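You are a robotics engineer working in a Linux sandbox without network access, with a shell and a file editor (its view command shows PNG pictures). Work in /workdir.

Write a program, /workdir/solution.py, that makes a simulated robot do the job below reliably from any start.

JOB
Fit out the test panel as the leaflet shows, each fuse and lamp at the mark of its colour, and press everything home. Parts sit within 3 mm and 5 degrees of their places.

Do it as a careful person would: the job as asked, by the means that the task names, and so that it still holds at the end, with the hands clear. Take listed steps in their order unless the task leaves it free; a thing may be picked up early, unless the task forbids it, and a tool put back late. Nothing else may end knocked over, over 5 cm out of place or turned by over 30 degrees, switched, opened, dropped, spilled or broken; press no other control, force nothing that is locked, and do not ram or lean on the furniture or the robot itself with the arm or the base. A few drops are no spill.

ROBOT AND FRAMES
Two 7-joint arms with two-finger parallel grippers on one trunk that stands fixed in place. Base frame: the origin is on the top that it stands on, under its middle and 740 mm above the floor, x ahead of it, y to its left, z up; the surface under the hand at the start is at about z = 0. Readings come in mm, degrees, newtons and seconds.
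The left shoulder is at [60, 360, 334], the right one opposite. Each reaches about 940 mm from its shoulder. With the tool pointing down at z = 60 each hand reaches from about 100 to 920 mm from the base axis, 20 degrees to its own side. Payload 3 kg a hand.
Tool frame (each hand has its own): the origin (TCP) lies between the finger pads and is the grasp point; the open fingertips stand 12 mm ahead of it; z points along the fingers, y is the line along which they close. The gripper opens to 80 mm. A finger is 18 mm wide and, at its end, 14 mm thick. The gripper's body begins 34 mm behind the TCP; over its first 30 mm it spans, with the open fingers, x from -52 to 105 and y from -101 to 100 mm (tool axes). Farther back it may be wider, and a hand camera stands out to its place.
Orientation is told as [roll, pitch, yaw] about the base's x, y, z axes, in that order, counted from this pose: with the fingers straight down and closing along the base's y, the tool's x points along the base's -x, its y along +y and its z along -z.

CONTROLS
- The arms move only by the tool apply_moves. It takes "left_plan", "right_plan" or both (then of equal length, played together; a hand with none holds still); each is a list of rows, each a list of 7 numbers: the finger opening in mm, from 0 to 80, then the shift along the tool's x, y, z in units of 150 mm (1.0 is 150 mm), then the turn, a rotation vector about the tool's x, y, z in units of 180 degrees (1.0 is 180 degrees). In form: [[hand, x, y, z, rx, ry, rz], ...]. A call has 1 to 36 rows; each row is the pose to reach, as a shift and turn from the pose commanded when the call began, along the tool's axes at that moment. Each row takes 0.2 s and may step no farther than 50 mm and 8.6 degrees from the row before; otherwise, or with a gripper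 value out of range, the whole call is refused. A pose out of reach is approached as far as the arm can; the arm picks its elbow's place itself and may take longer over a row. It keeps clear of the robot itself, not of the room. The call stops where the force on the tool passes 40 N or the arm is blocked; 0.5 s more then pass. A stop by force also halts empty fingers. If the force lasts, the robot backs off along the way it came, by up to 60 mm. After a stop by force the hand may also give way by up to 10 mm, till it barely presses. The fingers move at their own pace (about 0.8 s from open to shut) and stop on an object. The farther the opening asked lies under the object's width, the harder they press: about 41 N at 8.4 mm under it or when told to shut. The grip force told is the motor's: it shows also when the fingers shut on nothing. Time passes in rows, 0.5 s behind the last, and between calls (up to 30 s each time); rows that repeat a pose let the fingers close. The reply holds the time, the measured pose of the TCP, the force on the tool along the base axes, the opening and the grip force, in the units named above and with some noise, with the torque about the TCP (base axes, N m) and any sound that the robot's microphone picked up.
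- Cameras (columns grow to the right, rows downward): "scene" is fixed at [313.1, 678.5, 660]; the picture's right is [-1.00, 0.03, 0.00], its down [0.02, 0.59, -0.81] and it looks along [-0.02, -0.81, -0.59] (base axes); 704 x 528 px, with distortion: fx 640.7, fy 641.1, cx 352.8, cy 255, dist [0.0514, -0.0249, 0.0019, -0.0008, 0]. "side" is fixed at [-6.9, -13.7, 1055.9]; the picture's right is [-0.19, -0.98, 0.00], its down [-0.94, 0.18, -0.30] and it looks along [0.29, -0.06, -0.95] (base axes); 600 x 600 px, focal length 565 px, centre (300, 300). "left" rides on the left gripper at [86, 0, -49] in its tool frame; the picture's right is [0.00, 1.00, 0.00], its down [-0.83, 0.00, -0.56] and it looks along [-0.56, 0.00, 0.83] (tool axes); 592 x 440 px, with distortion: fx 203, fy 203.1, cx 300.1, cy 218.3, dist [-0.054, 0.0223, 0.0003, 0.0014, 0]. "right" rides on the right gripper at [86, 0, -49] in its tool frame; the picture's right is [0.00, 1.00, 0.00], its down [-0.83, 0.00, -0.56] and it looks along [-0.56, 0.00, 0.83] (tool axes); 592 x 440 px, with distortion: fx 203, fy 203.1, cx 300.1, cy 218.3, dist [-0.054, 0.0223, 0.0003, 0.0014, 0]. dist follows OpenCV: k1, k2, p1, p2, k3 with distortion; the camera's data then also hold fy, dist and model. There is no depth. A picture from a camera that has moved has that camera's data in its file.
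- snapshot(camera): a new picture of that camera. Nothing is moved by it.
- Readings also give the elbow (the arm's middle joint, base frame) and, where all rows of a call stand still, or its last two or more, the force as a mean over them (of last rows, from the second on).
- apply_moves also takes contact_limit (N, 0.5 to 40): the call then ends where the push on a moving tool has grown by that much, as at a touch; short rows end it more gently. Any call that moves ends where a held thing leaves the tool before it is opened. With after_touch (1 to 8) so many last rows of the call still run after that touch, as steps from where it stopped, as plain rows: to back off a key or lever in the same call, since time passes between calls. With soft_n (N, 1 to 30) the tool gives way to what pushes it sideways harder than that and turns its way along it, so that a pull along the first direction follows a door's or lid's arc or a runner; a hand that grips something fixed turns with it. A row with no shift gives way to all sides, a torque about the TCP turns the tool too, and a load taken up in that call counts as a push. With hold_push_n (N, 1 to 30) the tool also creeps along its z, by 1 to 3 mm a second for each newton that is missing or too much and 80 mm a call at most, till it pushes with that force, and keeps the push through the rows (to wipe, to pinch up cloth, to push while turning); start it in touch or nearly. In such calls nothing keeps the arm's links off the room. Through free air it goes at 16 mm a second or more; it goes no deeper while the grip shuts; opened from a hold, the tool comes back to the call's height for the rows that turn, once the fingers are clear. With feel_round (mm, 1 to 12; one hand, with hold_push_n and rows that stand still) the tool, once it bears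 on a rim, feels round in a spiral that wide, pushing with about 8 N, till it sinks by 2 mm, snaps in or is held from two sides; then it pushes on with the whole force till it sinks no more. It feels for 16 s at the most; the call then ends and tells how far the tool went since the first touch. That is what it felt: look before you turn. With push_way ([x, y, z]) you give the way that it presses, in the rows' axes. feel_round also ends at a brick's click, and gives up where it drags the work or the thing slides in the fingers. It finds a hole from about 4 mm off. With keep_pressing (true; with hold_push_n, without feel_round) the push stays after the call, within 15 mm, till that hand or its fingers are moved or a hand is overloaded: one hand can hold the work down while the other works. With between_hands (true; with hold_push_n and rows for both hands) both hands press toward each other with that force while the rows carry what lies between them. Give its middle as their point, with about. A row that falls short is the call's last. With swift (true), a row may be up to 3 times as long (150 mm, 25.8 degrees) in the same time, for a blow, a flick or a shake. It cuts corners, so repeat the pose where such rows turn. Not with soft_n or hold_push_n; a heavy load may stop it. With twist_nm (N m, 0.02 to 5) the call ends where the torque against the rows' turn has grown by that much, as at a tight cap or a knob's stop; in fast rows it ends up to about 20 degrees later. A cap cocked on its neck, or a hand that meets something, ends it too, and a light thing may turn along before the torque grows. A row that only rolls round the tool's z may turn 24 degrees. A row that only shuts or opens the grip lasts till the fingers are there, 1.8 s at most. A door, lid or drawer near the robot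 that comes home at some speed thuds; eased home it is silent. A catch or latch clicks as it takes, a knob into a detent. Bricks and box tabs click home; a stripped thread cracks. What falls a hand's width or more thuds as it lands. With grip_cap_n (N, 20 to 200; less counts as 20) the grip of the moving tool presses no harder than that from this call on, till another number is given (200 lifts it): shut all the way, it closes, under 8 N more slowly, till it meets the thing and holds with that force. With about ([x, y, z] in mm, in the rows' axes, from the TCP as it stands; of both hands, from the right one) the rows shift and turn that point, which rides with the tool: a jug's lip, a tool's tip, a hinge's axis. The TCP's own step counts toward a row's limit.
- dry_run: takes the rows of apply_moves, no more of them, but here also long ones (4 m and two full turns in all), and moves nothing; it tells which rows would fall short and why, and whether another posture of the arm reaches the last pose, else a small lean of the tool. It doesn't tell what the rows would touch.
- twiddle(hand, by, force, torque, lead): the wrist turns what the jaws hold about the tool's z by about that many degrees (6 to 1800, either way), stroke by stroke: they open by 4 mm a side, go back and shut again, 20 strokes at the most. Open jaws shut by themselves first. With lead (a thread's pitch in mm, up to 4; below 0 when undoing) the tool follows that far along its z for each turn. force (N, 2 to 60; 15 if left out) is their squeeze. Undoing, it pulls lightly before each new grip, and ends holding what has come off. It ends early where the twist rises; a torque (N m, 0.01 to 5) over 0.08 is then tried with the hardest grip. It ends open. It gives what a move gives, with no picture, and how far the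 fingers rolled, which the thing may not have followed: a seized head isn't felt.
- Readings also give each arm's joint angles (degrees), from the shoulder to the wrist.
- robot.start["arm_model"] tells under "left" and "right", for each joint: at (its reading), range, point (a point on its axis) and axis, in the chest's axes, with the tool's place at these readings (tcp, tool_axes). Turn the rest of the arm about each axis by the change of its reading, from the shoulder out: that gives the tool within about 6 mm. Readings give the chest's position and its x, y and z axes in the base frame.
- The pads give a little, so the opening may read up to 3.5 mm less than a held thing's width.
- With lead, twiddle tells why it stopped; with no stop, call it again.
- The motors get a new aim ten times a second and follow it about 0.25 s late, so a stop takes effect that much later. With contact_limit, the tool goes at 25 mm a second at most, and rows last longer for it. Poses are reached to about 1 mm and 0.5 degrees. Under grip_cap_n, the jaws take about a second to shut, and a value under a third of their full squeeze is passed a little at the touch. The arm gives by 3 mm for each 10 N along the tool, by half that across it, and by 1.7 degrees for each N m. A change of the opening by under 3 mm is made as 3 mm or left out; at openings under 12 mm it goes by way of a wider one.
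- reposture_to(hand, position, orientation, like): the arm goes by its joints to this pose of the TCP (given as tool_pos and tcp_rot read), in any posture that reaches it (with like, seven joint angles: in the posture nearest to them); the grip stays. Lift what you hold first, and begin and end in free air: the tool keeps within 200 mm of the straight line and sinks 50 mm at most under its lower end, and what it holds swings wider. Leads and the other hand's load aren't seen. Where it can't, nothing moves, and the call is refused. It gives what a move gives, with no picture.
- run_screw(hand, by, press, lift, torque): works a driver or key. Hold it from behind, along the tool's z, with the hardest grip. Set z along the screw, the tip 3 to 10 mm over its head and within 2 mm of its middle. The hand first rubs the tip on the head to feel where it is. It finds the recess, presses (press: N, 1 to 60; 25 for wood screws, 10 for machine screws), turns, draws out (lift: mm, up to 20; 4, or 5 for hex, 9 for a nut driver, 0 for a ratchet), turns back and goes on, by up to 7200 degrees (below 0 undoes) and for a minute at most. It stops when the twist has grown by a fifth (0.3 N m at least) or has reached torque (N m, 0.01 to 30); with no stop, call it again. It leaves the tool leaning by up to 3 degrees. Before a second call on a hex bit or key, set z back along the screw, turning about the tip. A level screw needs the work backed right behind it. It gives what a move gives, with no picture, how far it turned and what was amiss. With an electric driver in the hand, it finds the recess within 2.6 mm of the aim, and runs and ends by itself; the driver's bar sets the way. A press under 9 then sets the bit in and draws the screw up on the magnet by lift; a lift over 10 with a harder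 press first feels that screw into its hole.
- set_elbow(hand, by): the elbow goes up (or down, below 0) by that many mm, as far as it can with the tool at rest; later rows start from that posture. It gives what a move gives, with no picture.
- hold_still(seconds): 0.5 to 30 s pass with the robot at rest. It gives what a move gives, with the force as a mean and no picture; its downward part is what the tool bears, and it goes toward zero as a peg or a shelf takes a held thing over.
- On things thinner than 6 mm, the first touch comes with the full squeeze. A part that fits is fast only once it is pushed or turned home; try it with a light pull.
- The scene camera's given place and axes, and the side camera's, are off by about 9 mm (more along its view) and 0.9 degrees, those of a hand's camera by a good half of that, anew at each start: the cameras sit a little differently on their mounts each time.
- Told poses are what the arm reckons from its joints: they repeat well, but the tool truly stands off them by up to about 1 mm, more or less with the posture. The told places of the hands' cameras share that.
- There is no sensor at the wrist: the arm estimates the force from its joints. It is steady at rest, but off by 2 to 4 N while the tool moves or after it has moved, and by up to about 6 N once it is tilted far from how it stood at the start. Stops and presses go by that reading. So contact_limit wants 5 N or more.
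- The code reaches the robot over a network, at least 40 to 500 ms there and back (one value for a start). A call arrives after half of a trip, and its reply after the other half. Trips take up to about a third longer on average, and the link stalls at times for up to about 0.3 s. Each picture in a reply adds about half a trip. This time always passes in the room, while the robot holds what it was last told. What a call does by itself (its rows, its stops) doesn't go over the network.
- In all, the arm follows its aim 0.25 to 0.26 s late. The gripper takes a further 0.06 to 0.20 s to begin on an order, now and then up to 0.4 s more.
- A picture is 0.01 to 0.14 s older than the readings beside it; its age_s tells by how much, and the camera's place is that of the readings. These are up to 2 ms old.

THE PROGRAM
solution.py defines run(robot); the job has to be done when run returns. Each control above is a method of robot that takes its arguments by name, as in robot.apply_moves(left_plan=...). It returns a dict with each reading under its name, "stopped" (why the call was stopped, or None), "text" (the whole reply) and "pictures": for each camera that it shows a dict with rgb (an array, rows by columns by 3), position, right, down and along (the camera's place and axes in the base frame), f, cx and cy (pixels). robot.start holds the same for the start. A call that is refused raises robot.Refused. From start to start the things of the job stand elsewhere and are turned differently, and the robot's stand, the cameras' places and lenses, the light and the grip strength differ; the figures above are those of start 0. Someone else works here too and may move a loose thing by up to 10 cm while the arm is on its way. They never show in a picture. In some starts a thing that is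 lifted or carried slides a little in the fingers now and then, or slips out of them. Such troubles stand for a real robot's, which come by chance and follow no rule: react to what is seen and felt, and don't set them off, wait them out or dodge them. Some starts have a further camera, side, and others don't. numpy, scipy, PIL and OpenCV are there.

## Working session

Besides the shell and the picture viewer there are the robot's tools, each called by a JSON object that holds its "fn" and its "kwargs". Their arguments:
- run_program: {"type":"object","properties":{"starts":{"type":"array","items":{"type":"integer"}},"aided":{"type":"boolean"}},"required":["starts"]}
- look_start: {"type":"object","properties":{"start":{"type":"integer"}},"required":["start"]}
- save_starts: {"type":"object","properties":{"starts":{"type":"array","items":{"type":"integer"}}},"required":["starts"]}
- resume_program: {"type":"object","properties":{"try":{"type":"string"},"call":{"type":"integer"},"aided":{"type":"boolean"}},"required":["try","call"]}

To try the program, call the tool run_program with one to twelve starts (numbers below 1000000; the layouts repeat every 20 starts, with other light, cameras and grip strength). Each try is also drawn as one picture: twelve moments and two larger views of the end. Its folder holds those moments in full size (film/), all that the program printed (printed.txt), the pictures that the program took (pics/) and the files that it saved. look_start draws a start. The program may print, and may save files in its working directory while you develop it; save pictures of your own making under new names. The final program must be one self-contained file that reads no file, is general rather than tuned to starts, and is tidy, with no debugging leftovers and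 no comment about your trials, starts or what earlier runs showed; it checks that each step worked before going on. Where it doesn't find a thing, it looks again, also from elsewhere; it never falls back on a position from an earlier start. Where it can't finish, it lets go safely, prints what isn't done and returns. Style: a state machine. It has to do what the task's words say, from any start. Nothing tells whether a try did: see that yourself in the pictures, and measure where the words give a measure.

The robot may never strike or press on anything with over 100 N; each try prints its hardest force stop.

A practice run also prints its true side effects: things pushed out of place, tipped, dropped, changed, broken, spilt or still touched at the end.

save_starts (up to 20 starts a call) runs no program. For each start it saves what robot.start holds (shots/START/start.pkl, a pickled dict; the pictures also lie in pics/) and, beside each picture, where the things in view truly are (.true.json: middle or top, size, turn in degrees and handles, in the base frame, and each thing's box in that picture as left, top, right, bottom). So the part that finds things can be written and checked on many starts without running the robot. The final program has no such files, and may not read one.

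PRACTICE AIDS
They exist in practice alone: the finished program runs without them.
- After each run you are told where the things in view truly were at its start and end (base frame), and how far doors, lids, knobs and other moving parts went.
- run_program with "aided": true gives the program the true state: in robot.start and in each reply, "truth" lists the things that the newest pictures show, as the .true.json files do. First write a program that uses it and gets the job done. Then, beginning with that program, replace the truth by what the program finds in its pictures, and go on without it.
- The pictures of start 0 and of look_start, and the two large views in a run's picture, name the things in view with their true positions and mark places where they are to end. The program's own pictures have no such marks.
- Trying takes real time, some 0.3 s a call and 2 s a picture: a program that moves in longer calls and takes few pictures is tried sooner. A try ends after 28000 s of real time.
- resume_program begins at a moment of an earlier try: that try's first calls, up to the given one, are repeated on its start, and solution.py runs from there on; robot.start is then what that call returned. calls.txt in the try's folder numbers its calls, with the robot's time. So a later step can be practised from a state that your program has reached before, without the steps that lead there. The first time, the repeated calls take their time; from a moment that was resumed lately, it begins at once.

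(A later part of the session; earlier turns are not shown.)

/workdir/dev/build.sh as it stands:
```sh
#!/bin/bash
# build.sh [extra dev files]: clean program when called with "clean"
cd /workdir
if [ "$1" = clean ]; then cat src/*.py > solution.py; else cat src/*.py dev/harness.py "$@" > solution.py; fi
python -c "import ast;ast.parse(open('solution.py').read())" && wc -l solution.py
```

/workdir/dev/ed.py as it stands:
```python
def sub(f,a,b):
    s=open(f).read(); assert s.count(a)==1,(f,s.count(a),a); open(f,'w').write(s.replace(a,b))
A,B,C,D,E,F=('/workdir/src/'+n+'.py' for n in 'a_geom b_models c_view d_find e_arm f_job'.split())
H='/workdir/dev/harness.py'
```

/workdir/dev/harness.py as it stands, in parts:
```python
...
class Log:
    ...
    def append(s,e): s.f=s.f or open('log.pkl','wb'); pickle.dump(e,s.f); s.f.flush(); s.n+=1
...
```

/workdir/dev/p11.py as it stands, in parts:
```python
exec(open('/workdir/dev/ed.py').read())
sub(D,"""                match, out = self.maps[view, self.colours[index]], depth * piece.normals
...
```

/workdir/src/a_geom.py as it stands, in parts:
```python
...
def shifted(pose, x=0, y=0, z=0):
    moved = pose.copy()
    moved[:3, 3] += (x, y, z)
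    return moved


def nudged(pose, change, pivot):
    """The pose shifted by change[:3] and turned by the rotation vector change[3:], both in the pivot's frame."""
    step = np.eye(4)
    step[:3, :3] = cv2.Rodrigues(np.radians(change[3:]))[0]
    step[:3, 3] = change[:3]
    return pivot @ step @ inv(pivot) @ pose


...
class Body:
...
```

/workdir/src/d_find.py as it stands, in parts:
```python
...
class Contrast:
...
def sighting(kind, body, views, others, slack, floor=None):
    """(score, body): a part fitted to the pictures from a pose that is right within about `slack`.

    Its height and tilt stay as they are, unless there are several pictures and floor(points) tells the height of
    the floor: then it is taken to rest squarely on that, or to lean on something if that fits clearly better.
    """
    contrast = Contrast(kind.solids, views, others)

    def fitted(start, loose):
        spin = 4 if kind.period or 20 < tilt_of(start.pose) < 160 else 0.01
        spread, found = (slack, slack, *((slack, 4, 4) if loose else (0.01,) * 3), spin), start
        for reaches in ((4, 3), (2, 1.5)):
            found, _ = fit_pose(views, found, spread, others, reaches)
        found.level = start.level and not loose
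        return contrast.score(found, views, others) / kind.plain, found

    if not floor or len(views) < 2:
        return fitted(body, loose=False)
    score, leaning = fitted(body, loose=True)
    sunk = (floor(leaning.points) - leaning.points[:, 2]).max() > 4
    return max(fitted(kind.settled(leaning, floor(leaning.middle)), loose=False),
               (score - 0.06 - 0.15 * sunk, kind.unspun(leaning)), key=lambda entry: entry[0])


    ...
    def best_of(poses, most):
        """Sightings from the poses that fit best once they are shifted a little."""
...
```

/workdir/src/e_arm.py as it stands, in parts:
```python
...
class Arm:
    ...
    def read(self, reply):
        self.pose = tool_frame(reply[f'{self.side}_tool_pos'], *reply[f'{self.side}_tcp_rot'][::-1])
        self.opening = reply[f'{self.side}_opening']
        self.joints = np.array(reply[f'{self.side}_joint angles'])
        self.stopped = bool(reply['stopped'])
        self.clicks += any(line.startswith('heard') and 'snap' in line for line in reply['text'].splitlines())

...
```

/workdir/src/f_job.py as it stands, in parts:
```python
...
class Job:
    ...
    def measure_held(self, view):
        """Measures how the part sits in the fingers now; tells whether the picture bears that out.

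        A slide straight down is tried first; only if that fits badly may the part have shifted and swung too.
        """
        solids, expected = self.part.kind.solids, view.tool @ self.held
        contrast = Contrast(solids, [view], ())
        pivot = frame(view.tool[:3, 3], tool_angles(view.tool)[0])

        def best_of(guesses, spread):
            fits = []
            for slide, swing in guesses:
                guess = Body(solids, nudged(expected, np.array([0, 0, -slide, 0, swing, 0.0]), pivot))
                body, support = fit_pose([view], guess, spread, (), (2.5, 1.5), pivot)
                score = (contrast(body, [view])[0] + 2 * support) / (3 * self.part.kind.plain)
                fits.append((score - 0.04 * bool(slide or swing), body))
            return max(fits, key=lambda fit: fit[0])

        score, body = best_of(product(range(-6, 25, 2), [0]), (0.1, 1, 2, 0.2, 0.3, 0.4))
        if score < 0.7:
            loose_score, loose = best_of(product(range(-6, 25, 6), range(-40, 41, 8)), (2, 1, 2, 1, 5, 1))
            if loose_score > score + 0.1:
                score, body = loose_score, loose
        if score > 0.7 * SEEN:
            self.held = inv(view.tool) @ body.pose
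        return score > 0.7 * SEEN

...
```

```bash
cd /workdir && cat src/e_arm.py && sed -n 1,160p src/a_geom.py
```

```text
# ---------------------------------------------------------------- moving

class Relief:
    """The heights of known things, as a map with one cell a millimetre."""
    CORNER, SIZE = np.array([-100, -900]), np.array([1000, 1800])

    def __init__(self, bodies):
        self.maps = {0: np.zeros(self.SIZE, np.float32)}
        pieces = [placed(body.pose, solid.points) for body in bodies for solid in body.solids]
        for points in sorted(pieces, key=lambda points: points[:, 2].max()):
            cells = (points[:, :2] - self.CORNER).round().astype(np.int32)
            cv2.fillConvexPoly(self.maps[0], cv2.convexHull(cells[:, ::-1].copy()), float(points[:, 2].max()))

    def under(self, points, margin=0):
        """The greatest height within the margin of each point."""
        if margin not in self.maps:
            self.maps[margin] = cv2.dilate(self.maps[0], np.ones((2 * margin + 1,) * 2, np.uint8))
        cells = (points[..., :2] - self.CORNER).round().astype(int).clip(0, self.SIZE - 1)
        return self.maps[margin][cells[..., 0], cells[..., 1]]

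    def gap(self, points, margin):
        return (points[..., 2] - self.under(points, margin)).min(-1)


class Stuck(Exception):
    """An arm cannot get out of the way."""


class Arm:
    """One arm. `pose` is where its tool reads, `aim` where it is commanded to be."""

    def __init__(self, robot, side):
        self.robot, self.side = robot, side
        self.sign = 1 if side == 'left' else -1
        self.shoulder = np.array([60, 360 * self.sign])
        self.rest = self.lookout(370, 420 * self.sign)
        self.easy = None        # its joint angles when it first came to rest
        self.clicks = 0
        self.read(robot.start)
        self.aim, self.asked = self.pose, min(self.opening, 80)
        picture = robot.start['pictures'][side]
        self.camera = Camera(inv(self.pose) @ camera_frame(picture), np.eye(4), np.ones(3))

    def read(self, reply):
        self.pose = tool_frame(reply[f'{self.side}_tool_pos'], *reply[f'{self.side}_tcp_rot'][::-1])
        self.opening = reply[f'{self.side}_opening']
        self.joints = np.array(reply[f'{self.side}_joint angles'])
        self.stopped = bool(reply['stopped'])
        self.clicks += any(line.startswith('heard') and 'snap' in line for line in reply['text'].splitlines())

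    def rows(self, poses):
        back = inv(self.aim)
        rows = [[self.asked, *(back @ pose)[:3, 3] / 150, *turn_between(self.aim, pose) / 180] for pose in poses]
        return {f'{self.side}_plan': np.array(rows, float).tolist()}

    def play(self, poses, **options):
        """Plays rows. Small misses are mostly noise, so they move the reckoned aim only in part."""
        self.read(self.robot.apply_moves(**self.rows(poses), **options))
        last = poses[-1]
        miss = np.r_[(inv(last) @ self.pose)[:3, 3], turn_between(last, self.pose)]
        self.aim = self.pose if self.stopped or np.abs(miss).max() > 1 else nudged(last, 0.3 * miss, last)

    def move(self, target, step=40, **options):
        """Goes straight to a pose; tells whether it got there."""
        turn = np.abs(tool_angles(target) - tool_angles(self.aim)).sum()
        path = tool_path(self.aim, target, int(max(norm((target - self.aim)[:3, 3]) / step, turn / 7.5)) + 1)
        for leg in np.array_split(np.array(path), len(path) // 22 + 1):
            self.play([*leg, leg[-1]], **options)
            if self.stopped or norm((leg[-1] - self.pose)[:3, 3]) > 6:
                return False
        return norm(turn_between(self.pose, target)) < 3

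    def feel(self, target, step=5, limit=8):
        """As move, but it stops at a touch."""
        return self.move(target, step, contact_limit=limit)

    def rise(self, height):
        return self.move(shifted(self.aim, z=height), step=15)

    def set_fingers(self, opening):
        self.asked = min(opening, 80)
        self.play([self.aim] * 3)

    def push_down(self, force, rows, **options):
        self.play([self.aim] * rows, hold_push_n=force, push_way=(-self.aim[2, :3]).tolist(), **options)

    def ease(self):
        """Takes most of the push off the tool."""
        self.push_down(5, 6, soft_n=3)

    def is_at(self, pose):
        return norm((self.pose - pose)[:3, 3]) < 10 and norm(turn_between(self.pose, pose)) < 5

    def unwind(self):
        """Rises, and goes to rest by its joints, into the posture that it first had there."""
        outward = self.aim[:2, 3] - self.shoulder
        if not self.rise(max(0, self.rest[2, 3] - self.aim[2, 3])):
            self.move(shifted(self.aim, *50 * outward / norm(outward), self.rest[2, 3] - self.aim[2, 3]))
        posture = {} if self.easy is None else {'like': self.easy.tolist()}
        with suppress(self.robot.Refused):
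            self.read(self.robot.reposture_to(hand=self.side, position=self.rest[:3, 3].tolist(),
                                              orientation=tool_angles(self.rest)[::-1].tolist(), **posture))
            self.aim = self.pose

    def reaches(self, stops):
        """Whether the arm could go through these poses in turn."""
        path = [pose for start, end in zip([self.aim, *stops], stops) for pose in tool_path(start, end, 3)]
        try:
            return 'every row is in reach' in self.robot.dry_run(**self.rows(path))['text']
        except self.robot.Refused:
            return False

    def look(self):
        return View(self.robot.snapshot(camera=self.side)['pictures'][self.side], self.camera, self.opening)

    def lookout(self, x, y, z=240):
        return tool_frame((x, y, z), pitch=25)

    def strain(self, tools):
        """How awkward poses of the tool are for this arm; infinite where they are out of the question."""
        yaw, pitch, roll = tool_angles(tools)
        wrist = norm(tools[..., :2, 3] - 300 * tools[..., :2, 2] - self.shoulder, axis=-1)
        across = np.maximum(-self.sign * tools[..., 1, 3] - 125, 0)
        turned = 0.5 * np.abs(pitch - 15) + 0.2 * np.abs(yaw) + np.abs(roll)
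        cost = np.abs(wrist - wrist.clip(330, 620)) + 3 * np.maximum(315 - wrist, 0) + across + turned
        return np.where((np.abs(yaw) < 155) & (-45 < pitch) & (pitch < 75) & (np.abs(roll) < 25), cost, np.inf)


# ---------------------------------------------------------------- planning

SPARE_AT_PLACE = 8      # how much wider than the part the fingers open to let go
LAST_RESORT = 1000      # the cost of a poor grip or a narrow margin, good enough for a detour only


@dataclass
class Route:
    """How a part is to be moved: by which arm, held how, and to which pose."""
    arm: Arm
    grip: np.ndarray        # the tool in the part's frame
    width: float
    opening: float          # of the fingers on their way down
    goal: np.ndarray


def hand_at(tool, opening):
    return placed(tool, hand_points(round(min(opening, 80)))[0])


def crowding(tool, opening, relief):
    """A cost for the hand being close to things; infinite where it would touch them."""
    points = hand_at(tool, opening)
    return next((cost for margin, room, cost in ((6, 4, 0), (3, 2.5, 12), (2, 1, 40), (1, 0.5, LAST_RESORT))
                 if relief.gap(points, margin) > room), np.inf)


def corners_clear(tools, width, relief):
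    """A quick first test of many poses of the hand."""
    corners = hand_points(round(width))[1]
    return np.hstack([relief.gap(corners @ some[:, :3, :3].swapaxes(1, 2) + some[:, None, :3, 3], 1) > 0.5
                      for some in np.array_split(tools, len(tools) // 4000 + 1)])


@lru_cache
def grips_of(kind):
    """Ways to hold a part, by its sides or by its ends: arrays of costs, tool poses in its frame, and widths."""
    holds = [(15 * rank + 4 * abs(x) + 60 * (width > 50), tool_frame((x, 0, height), turn), width)
             for (turn, width), (rank, height), x in product(kind.widths.items(), enumerate(kind.grips), kind.offsets)]
    heights = Body(kind.solids, np.eye(4)).points[:, 2]
    length = np.ptp(heights)
    holds += [(60, frame((0, 0, heights.min() + length / 2), roll=roll), length) for roll in (-90, 90)]
    leans = [(1.5 * back ** 2 + LAST_RESORT * bool(back > 6 or aside), frame(pitch=pitch) @ frame((aside, 0, -back)))
             for pitch, back, aside in product(range(-180, 180, 5), (0, 3, 6, 9), (0, -6, 6))]
    (costs, holds, widths), (extras, leans) = (map(np.array, zip(*entries)) for entries in (holds, leans))
    return (costs[:, None] + extras).ravel(), (holds[:, None] @ leans).reshape(-1, 4, 4), widths.repeat(len(leans))


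class Planner:
    """Finds the handiest way to move a part.

    `stages` are lists of goals, as (cost, pose). The first is the part's home; a goal of a later stage is a detour
    and counts only if a way leads on from it to the stage before. reaches(arm, poses) tries a path without moving.
    The search is best-first: each step yields (cost, next step), so slow checks are made only on leading routes.
    """
    MOST_EFFORT = 40000

    def __init__(self, kind, stages, relief, arms, reaches):
        self.kind, self.relief, self.arms, self.reaches = kind, relief, arms, reaches
        self.stages = [tuple(map(np.array, zip(*goals))) for goals in stages]
        self.costs, self.grips, self.widths = grips_of(kind)
        self.known_costs, self.in_reach, self.way_on = {}, {}, {}
        self.effort = 0

    def route(self, body, stage, failed=()):
        """The best route to a stage, or None. Picks like the `failed` ones, given as (arm, tool), come last."""
        order = count()
        queue = [(0, next(order), self.picks(body, stage, failed))]
        while queue and self.effort < self.MOST_EFFORT:
            self.effort += 1
            step = heapq.heappop(queue)[2]
            if isinstance(step, Route):
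                return step
            for cost, onward in step:
                if cost < (np.inf if stage else LAST_RESORT):
                    heapq.heappush(queue, (cost, next(order), onward))
        return None

    def place_costs(self, stage, arm, grip):
        if (stage, arm, grip) not in self.known_costs:
            extras, goals = self.stages[stage]
            self.known_costs[stage, arm, grip] = extras + arm.strain(goals @ self.grips[grip])
        return self.known_costs[stage, arm, grip]

    def picks(self, body, stage, failed):
        tools = body.pose @ self.grips
        clear = corners_clear(tools, self.widths.min(), self.relief)
        for rank, arm in enumerate(self.arms):
            costs = self.costs + arm.strain(tools) + 10 * rank
            for tool in (tool for other, tool in failed if other is arm):
                costs += 80 * ((tools[:, :3, :3] * tool[:3, :3]).sum((1, 2)) > 2.93)
            grips = np.flatnonzero(clear & (costs < np.inf))
            grips = grips[costs[grips].argsort()]
            yield 0, self.in_turn(costs, body, stage, arm, grips)

    def in_turn(self, costs, body, stage, arm, grips):
        for grip in grips[:1]:
            yield (costs[grip] + self.place_costs(stage, arm, grip).min(),
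                   self.places(costs[grip], body, stage, arm, grip))
            yield costs[grip], self.in_turn(costs, body, stage, arm, grips[1:])

    def places(self, cost, body, stage, arm, grip):
        pick, width, goals = body.pose @ self.grips[grip], self.widths[grip], self.stages[stage][1]
        costs = self.place_costs(stage, arm, grip)
        fitting = np.flatnonzero(costs < np.inf)
        fitting = fitting[corners_clear(goals[fitting] @ self.grips[grip], width, self.relief)]
        if len(fitting):
            extra, opening = min((crowding(pick, width + spare, self.relief) + extra, min(width + spare, 80))
                                 for spare, extra in ((14, 0), (7, 35), (5, LAST_RESORT)))
            if extra < np.inf and not body.contains(hand_at(pick, opening), 1.5).any():
                for goal in fitting:
                    total, route = cost + extra + costs[goal], Route(arm, self.grips[grip], width, opening, goals[goal])
                    yield total, self.room(total, route, pick, stage, goal)

    def room(self, cost, route, pick, stage, goal):
        cost += crowding(route.goal @ route.grip, route.width + SPARE_AT_PLACE, self.relief)
        yield cost, self.way(cost, route, pick, stage, goal)

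    def way(self, cost, route, pick, stage, goal):
        place = route.goal @ route.grip
        if (self.can_go(route.arm, pick) and self.can_go(route.arm, place) and self.can_go(route.arm, pick, place)
                and (stage == 0 or self.leads_on(stage, goal))):
            yield cost, route

    def can_go(self, arm, *tools):
        """Whether the arm can dip to these poses in turn; poses much alike get the same answer."""
        key = (arm, *np.hstack([np.r_[tool[:3, 3] / 20, tool_angles(tool) / 5] for tool in tools]).round())
        if key not in self.in_reach:
            self.effort += 40
            path = [shifted(tool, z=z) for tool in tools for z in (80, 0, 80)]
            self.in_reach[key] = self.reaches(arm, path[:-1])
        return self.in_reach[key]

    def leads_on(self, stage, goal):
        if (stage, goal) not in self.way_on:
            self.effort += 200
            body = Body(self.kind.solids, self.stages[stage][1][goal])
            self.way_on[stage, goal] = self.route(self.kind.settled(body, self.relief.under(body.middle)), stage - 1)
        return self.way_on[stage, goal] is not None
"""Fits out the test panel: fuses, covers, lamps, capacitors, knob and relays, in the leaflet's order.

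Lengths are in mm, angles in degrees, forces in N. Poses are 4 x 4 matrices in the base frame.
"""
import heapq
from contextlib import suppress
from dataclasses import dataclass, field
from enum import Enum, auto
from functools import cached_property, lru_cache
from itertools import combinations, count, permutations, product

import cv2
import numpy as np
from scipy.optimize import least_squares
from scipy.spatial import ConvexHull
from scipy.spatial.transform import Rotation

inv, norm = np.linalg.inv, np.linalg.norm
DOWN = np.diag([-1.0, 1.0, -1.0, 1.0])


# ---------------------------------------------------------------- poses

def frame(at=(0, 0, 0), yaw=0, pitch=0, roll=0):
    pose = np.eye(4)
    pose[:3, :3] = Rotation.from_euler('xyz', [roll, pitch, yaw], degrees=True).as_matrix()
    pose[:3, 3] = at
    return pose


def tool_frame(at, yaw=0, pitch=0, roll=0):
    """A pose of the tool; with all angles zero the fingers point straight down."""
    return frame(at, yaw, pitch, roll) @ DOWN


def tool_angles(pose):
    """Yaw, pitch and roll of a pose of the tool, or of a stack of poses."""
    m = np.moveaxis(pose @ DOWN, (-2, -1), (0, 1))
    return np.degrees([np.arctan2(m[1, 0], m[0, 0]), -np.arcsin(m[2, 0].clip(-1, 1)), np.arctan2(m[2, 1], m[2, 2])])


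def tool_path(start, end, steps):
    """So many poses on the straight way to `end`; the hand turns by way of its front."""
    first, last = (np.r_[pose[:3, 3], tool_angles(pose)] for pose in (start, end))
    return [tool_frame(stop[:3], *stop[3:]) for stop in np.linspace(first, last, steps + 1)[1:]]


def shifted(pose, x=0, y=0, z=0):
    moved = pose.copy()
    moved[:3, 3] += (x, y, z)
    return moved


def nudged(pose, change, pivot):
    """The pose shifted by change[:3] and turned by the rotation vector change[3:], both in the pivot's frame."""
    step = np.eye(4)
    step[:3, :3] = cv2.Rodrigues(np.radians(change[3:]))[0]
    step[:3, 3] = change[:3]
    return pivot @ step @ inv(pivot) @ pose


def placed(pose, points):
    return np.asarray(points, float) @ pose[:3, :3].T + pose[:3, 3]


def turn_between(a, b):
    return Rotation.from_matrix(a[:3, :3].T @ b[:3, :3]).as_rotvec(degrees=True)


def tilt_of(pose):
    return np.degrees(np.arccos(np.clip(pose[2, 2], -1, 1)))


def wrapped(angle, period=360):
    return (angle + period / 2) % period - period / 2


def heading(direction):
    return np.degrees(np.arctan2(direction[1], direction[0]))


# ---------------------------------------------------------------- shapes

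class Solid:
    """A convex piece spanned by rings of points; `rims` are rings that show as edges inside its outline."""

    def __init__(self, rings, colour=None, rims=(), traced=True):
        self.rings, self.colour, self.rims, self.traced = np.array(rings, float), colour, rims, traced
        self.points = self.rings.reshape(-1, 3)
        self.middle = self.points.mean(0)
        self.radius = norm(self.points - self.middle, axis=1).max()
        flat = len(rings) == 1
        self.planes = None if flat else np.unique(ConvexHull(self.points).equations.round(4), axis=0)

    def moved(self, pose):
        return Solid(placed(pose, self.rings), self.colour, self.rims, self.traced)


def lathe(x, y, profile, **looks):
    """An upright round solid from (height, radius) pairs; a single pair gives a flat disc."""
    a = np.linspace(0, 2 * np.pi, 28, endpoint=False)
    return Solid([np.c_[x + r * np.cos(a), y + r * np.sin(a), z + 0 * a] for z, r in profile], **looks)


def block(x, y, profile, corner=0.0, **looks):
    """An upright box from (height, length, width) triples, its corners cut off by `corner`."""
    sx, sy = np.repeat([1, -1, -1, 1], 2), np.repeat([1, 1, -1, -1], 2)
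    cut = corner * np.array([0, 1, 1, 0, 0, 1, 1, 0])
    return Solid([np.c_[x + sx * (a / 2 - cut), y + sy * (b / 2 - corner + cut), z + 0 * cut]
                  for z, a, b in profile], **looks)


def drum(x, y, low, high, radius, **looks):
    return lathe(x, y, [(low, radius), (high, radius)], **looks)


def box(x, y, low, high, length, width, **looks):
    return block(x, y, [(low, length, width), (high, length, width)], **looks)


@dataclass(eq=False)
class Body:
    solids: list
    pose: np.ndarray
    level: bool = False     # it rests squarely on a floor of known height

    @property
    def middle(self):
        return placed(self.pose, self.solids[0].middle)

    @property
    def points(self):
        return placed(self.pose, np.vstack([solid.points for solid in self.solids]))

    def contains(self, points, margin):
        local = placed(inv(self.pose), points)
        return np.any([(local @ solid.planes[:, :3].T + solid.planes[:, 3]).max(1) < margin
                       for solid in self.solids if solid.planes is not None], axis=0)


def hidden(points, eye, body, margin):
    """Which of the points are covered by the body, grown by the margin, as seen from the eye."""
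    back = inv(body.pose)
    eye = placed(back, eye)
    sight = placed(back, points) - eye
    length = norm(sight, axis=1)
    sight /= length[:, None]
    covered = np.zeros(len(points), bool)
    for solid in body.solids:
        if solid.planes is None:
            continue
        centre = solid.middle - eye
        near = np.flatnonzero(centre @ centre - (sight @ centre) ** 2 < (solid.radius + 3) ** 2)
        if len(near):
            slope = sight[near] @ solid.planes[:, :3].T + 1e-12
            cross = (margin - solid.planes[:, :3] @ eye - solid.planes[:, 3]) / slope
            enter = np.where(slope < 0, cross, -np.inf).max(1)
            leave = np.where(slope > 0, cross, np.inf).min(1)
            covered[near] |= (enter < leave) & (enter < length[near]) & (enter > 0)
    return covered
```

View /workdir/pics/a.png

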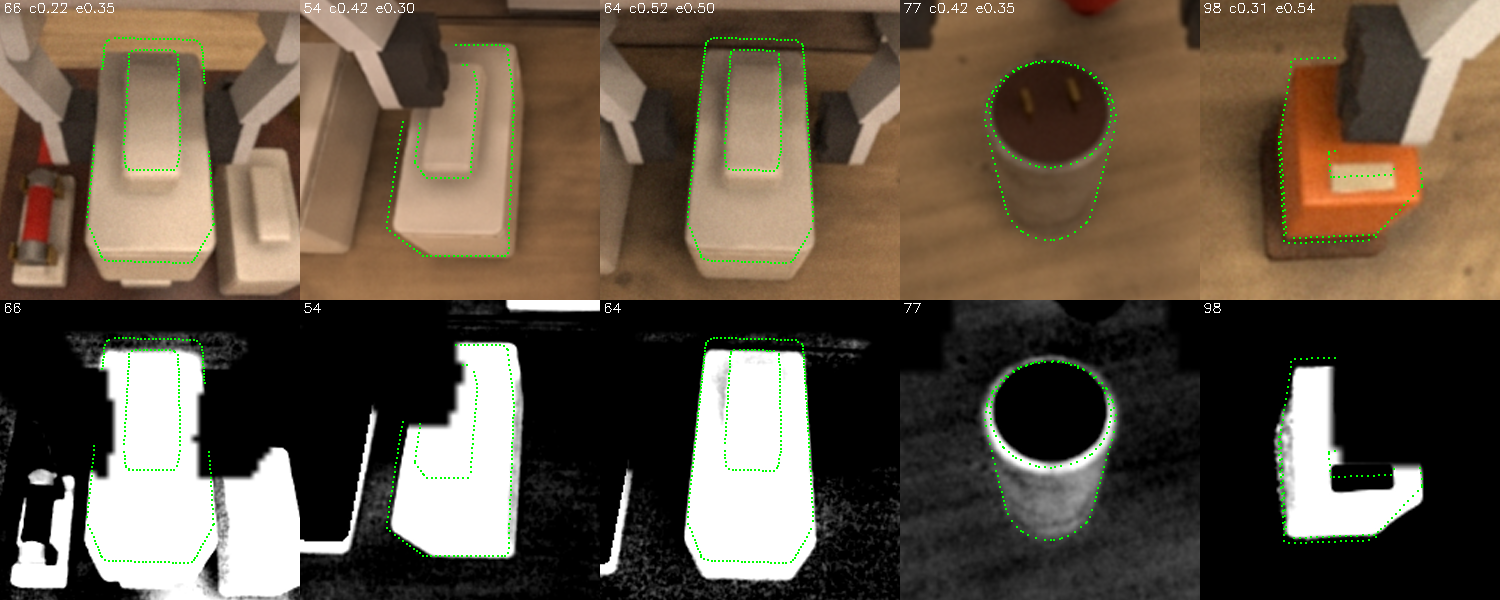

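```bash
cd /workdir && R='021 024' python dev/y4.py ah > /tmp/before.txt 2>&1; cat > dev/p12.py <<'EOF'
exec(open('/workdir/dev/ed.py').read())
sub(D,'''    if not floor or len(views) < 2:
        return fitted(body, loose=False)
''','''    if not floor or len(views) < 2:
        shifts = np.array(list(product(range(-6, 7), range(-6, 7), [0])))
        centred = shifted(body.pose, *shifts[contrast(body, views, others, shifts).argmax()])
        score, elsewhere = fitted(Body(kind.solids, centred, body.level), loose=False)
        return max(fitted(body, loose=False), (score - 0.05, elsewhere), key=lambda entry: entry[0])
''')
sub(F,'''            for slide, swing in guesses:
                guess = Body(solids, nudged(expected, np.array([0, 0, -slide, 0, swing, 0.0]), pivot))
''','''            for slide, swing, aside in guesses:
                guess = Body(solids, nudged(expected, np.array([aside, 0, -slide, 0, swing, 0.0]), pivot))
''')
sub(F,"fits.append((score - 0.04 * bool(slide or swing), body))","fits.append((score - 0.04 * bool(slide or swing or aside), body))")
sub(F,"best_of(product(range(-6, 25, 2), [0]), (0.1, 1, 2, 0.2, 0.3, 0.4))","best_of(product(range(-6, 25, 2), [0], [0]), (0.1, 1, 2, 0.2, 0.3, 0.4))")
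sub(F,'''            loose_score, loose = best_of(product(range(-6, 25, 6), range(-40, 41, 8)), (2, 1, 2, 1, 5, 1))
''','''            guesses = [*product(range(-6, 25, 6), range(-40, 41, 8), [0]), *product((0, 4, 8), [0], (-6, -3, 3, 6))]
            loose_score, loose = best_of(guesses, (2, 1, 2, 1, 5, 1))
''')
EOF
python dev/p12.py && R='021 024' python dev/y4.py ah > /tmp/after.txt 2>&1; diff /tmp/before.txt /tmp/after.txt | cut -c1-150; echo; cut -c1-120 /tmp/after.txt
```

```text
2,3c2,3
< approach cover 92 med 1.0 0.32@021:15/68 0.35@024:33/54 0.41@024:33/71
< approach fuse 85 med 0.85 0.04@024:33/37 0.05@024:33/36 0.11@024:33/46
---
> approach cover 92 med 1.0 0.49@024:33/71 0.65@021:15/70 0.71@021:9/52
> approach fuse 85 med 0.85 0.59@024:33/43 0.6@024:33/42 0.62@024:33/19
5,6c5,6
< approach lamp 84 med 0.84 0.48@024:34/74 0.63@024:34/73 0.71@024:33/88
< approach relay 49 med 0.88 0.43@021:16/98 0.51@021:16/97 0.56@024:37/104
---
> approach lamp 84 med 0.84 0.71@024:33/88 0.76@024:32/58 0.76@024:33/98
> approach relay 49 med 0.88 0.45@021:16/98 0.51@021:16/97 0.56@024:37/104
9c9
< grasp cover 57 med 0.87 0.51@021:15/52 0.54@024:33/64 0.59@021:15/56
---
> grasp cover 57 med 0.87 0.51@021:15/52 0.59@021:15/56 0.77@024:33/57
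16c16
< held cover 163 med 0.65 0.37@024:33/66 0.38@024:33/65 0.42@024:33/67
---
> held cover 163 med 0.65 0.47@024:35/51 0.53@024:33/58 0.54@024:33/60
23,24c23,24
< helddiff cover 110 med -0.0 -0.0@021:0/44 -0.0@021:0/45 -0.0@021:0/53
< helddiff fuse 108 med -0.0 -0.0@021:0/23 -0.0@021:0/24 -0.0@021:0/31
---
> helddiff cover 110 med -0.0 -6.84@024:33/65 -6.66@024:33/66 -0.0@021:0/44
> helddiff fuse 108 med -0.0 -2.71@024:33/32 -2.4@024:33/33 -0.65@024:19/26

approach big 61 med 0.76 0.52@021:12/77 0.53@021:16/83 0.53@024:38/79
approach cover 92 med 1.0 0.49@024:33/71 0.65@021:15/70 0.71@021:9/52
approach fuse 85 med 0.85 0.59@024:33/43 0.6@024:33/42 0.62@024:33/19
approach knob 24 med 0.85 0.67@024:34/107 0.72@024:33/128 0.78@021:12/89
approach lamp 84 med 0.84 0.71@024:33/88 0.76@024:32/58 0.76@024:33/98
approach relay 49 med 0.88 0.45@021:16/98 0.51@021:16/97 0.56@024:37/104
approach small 20 med 0.88 0.67@024:34/90 0.71@024:35/76 0.71@024:37/78
grasp big 17 med 0.82 0.44@021:12/84 0.51@024:19/85 0.52@024:34/102
grasp cover 57 med 0.87 0.51@021:15/52 0.59@021:15/56 0.77@024:33/57
grasp fuse 55 med 0.82 0.71@021:9/27 0.71@021:9/33 0.72@021:12/30
grasp knob 18 med 0.96 0.78@024:33/134 0.88@024:32/94 0.89@021:12/90
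grasp lamp 51 med 0.9 0.76@024:33/99 0.8@021:14/68 0.81@024:30/69
grasp relay 33 med 0.91 0.77@021:16/107 0.79@024:28/97 0.79@024:34/120
grasp small 17 med 0.78 0.52@024:34/91 0.57@024:35/77 0.59@024:33/105
held big 51 med 0.82 0.53@021:16/86 0.65@024:37/92 0.68@024:34/104
held cover 163 med 0.65 0.47@024:35/51 0.53@024:33/58 0.54@024:33/60
held fuse 162 med 0.67 0.5@021:9/36 0.53@021:9/35 0.54@021:0/24
held knob 52 med 0.89 0.67@024:32/96 0.74@021:12/92 0.74@024:38/91
held lamp 154 med 0.84 0.61@024:35/72 0.63@024:33/85 0.69@021:15/92
held relay 99 med 0.81 0.64@024:30/100 0.66@024:31/118 0.71@024:28/98
held small 53 med 0.77 0.61@021:16/79 0.65@021:12/74 0.65@024:35/80
helddiff big 34 med -0.0 -0.0@021:0/89 -0.0@021:0/90 -0.0@021:12/85
helddiff cover 110 med -0.0 -6.84@024:33/65 -6.66@024:33/66 -0.0@021:0/44
helddiff fuse 108 med -0.0 -2.71@024:33/32 -2.4@024:33/33 -0.65@024:19/26
helddiff knob 35 med -0.0 -0.0@021:0/95 -0.0@021:0/96 -0.0@021:12/91
helddiff lamp 103 med -0.0 -2.05@024:39/61 -1.56@021:14/64 -0.0@021:0/65
helddiff relay 66 med -0.0 -0.83@024:30/101 -0.0@021:0/101 -0.0@021:0/102
helddiff small 36 med -0.0 -0.0@021:0/83 -0.0@021:0/84 -0.0@021:12/73
```

```bash
cd /workdir && dev/build.sh && python -c "import ast;ast.parse(open('solution.py').read())" && free -m | head -2
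```

```text
1764 solution.py
               total        used        free      shared  buff/cache   available
Mem:            3984         387        2640          13        1195        3597
```

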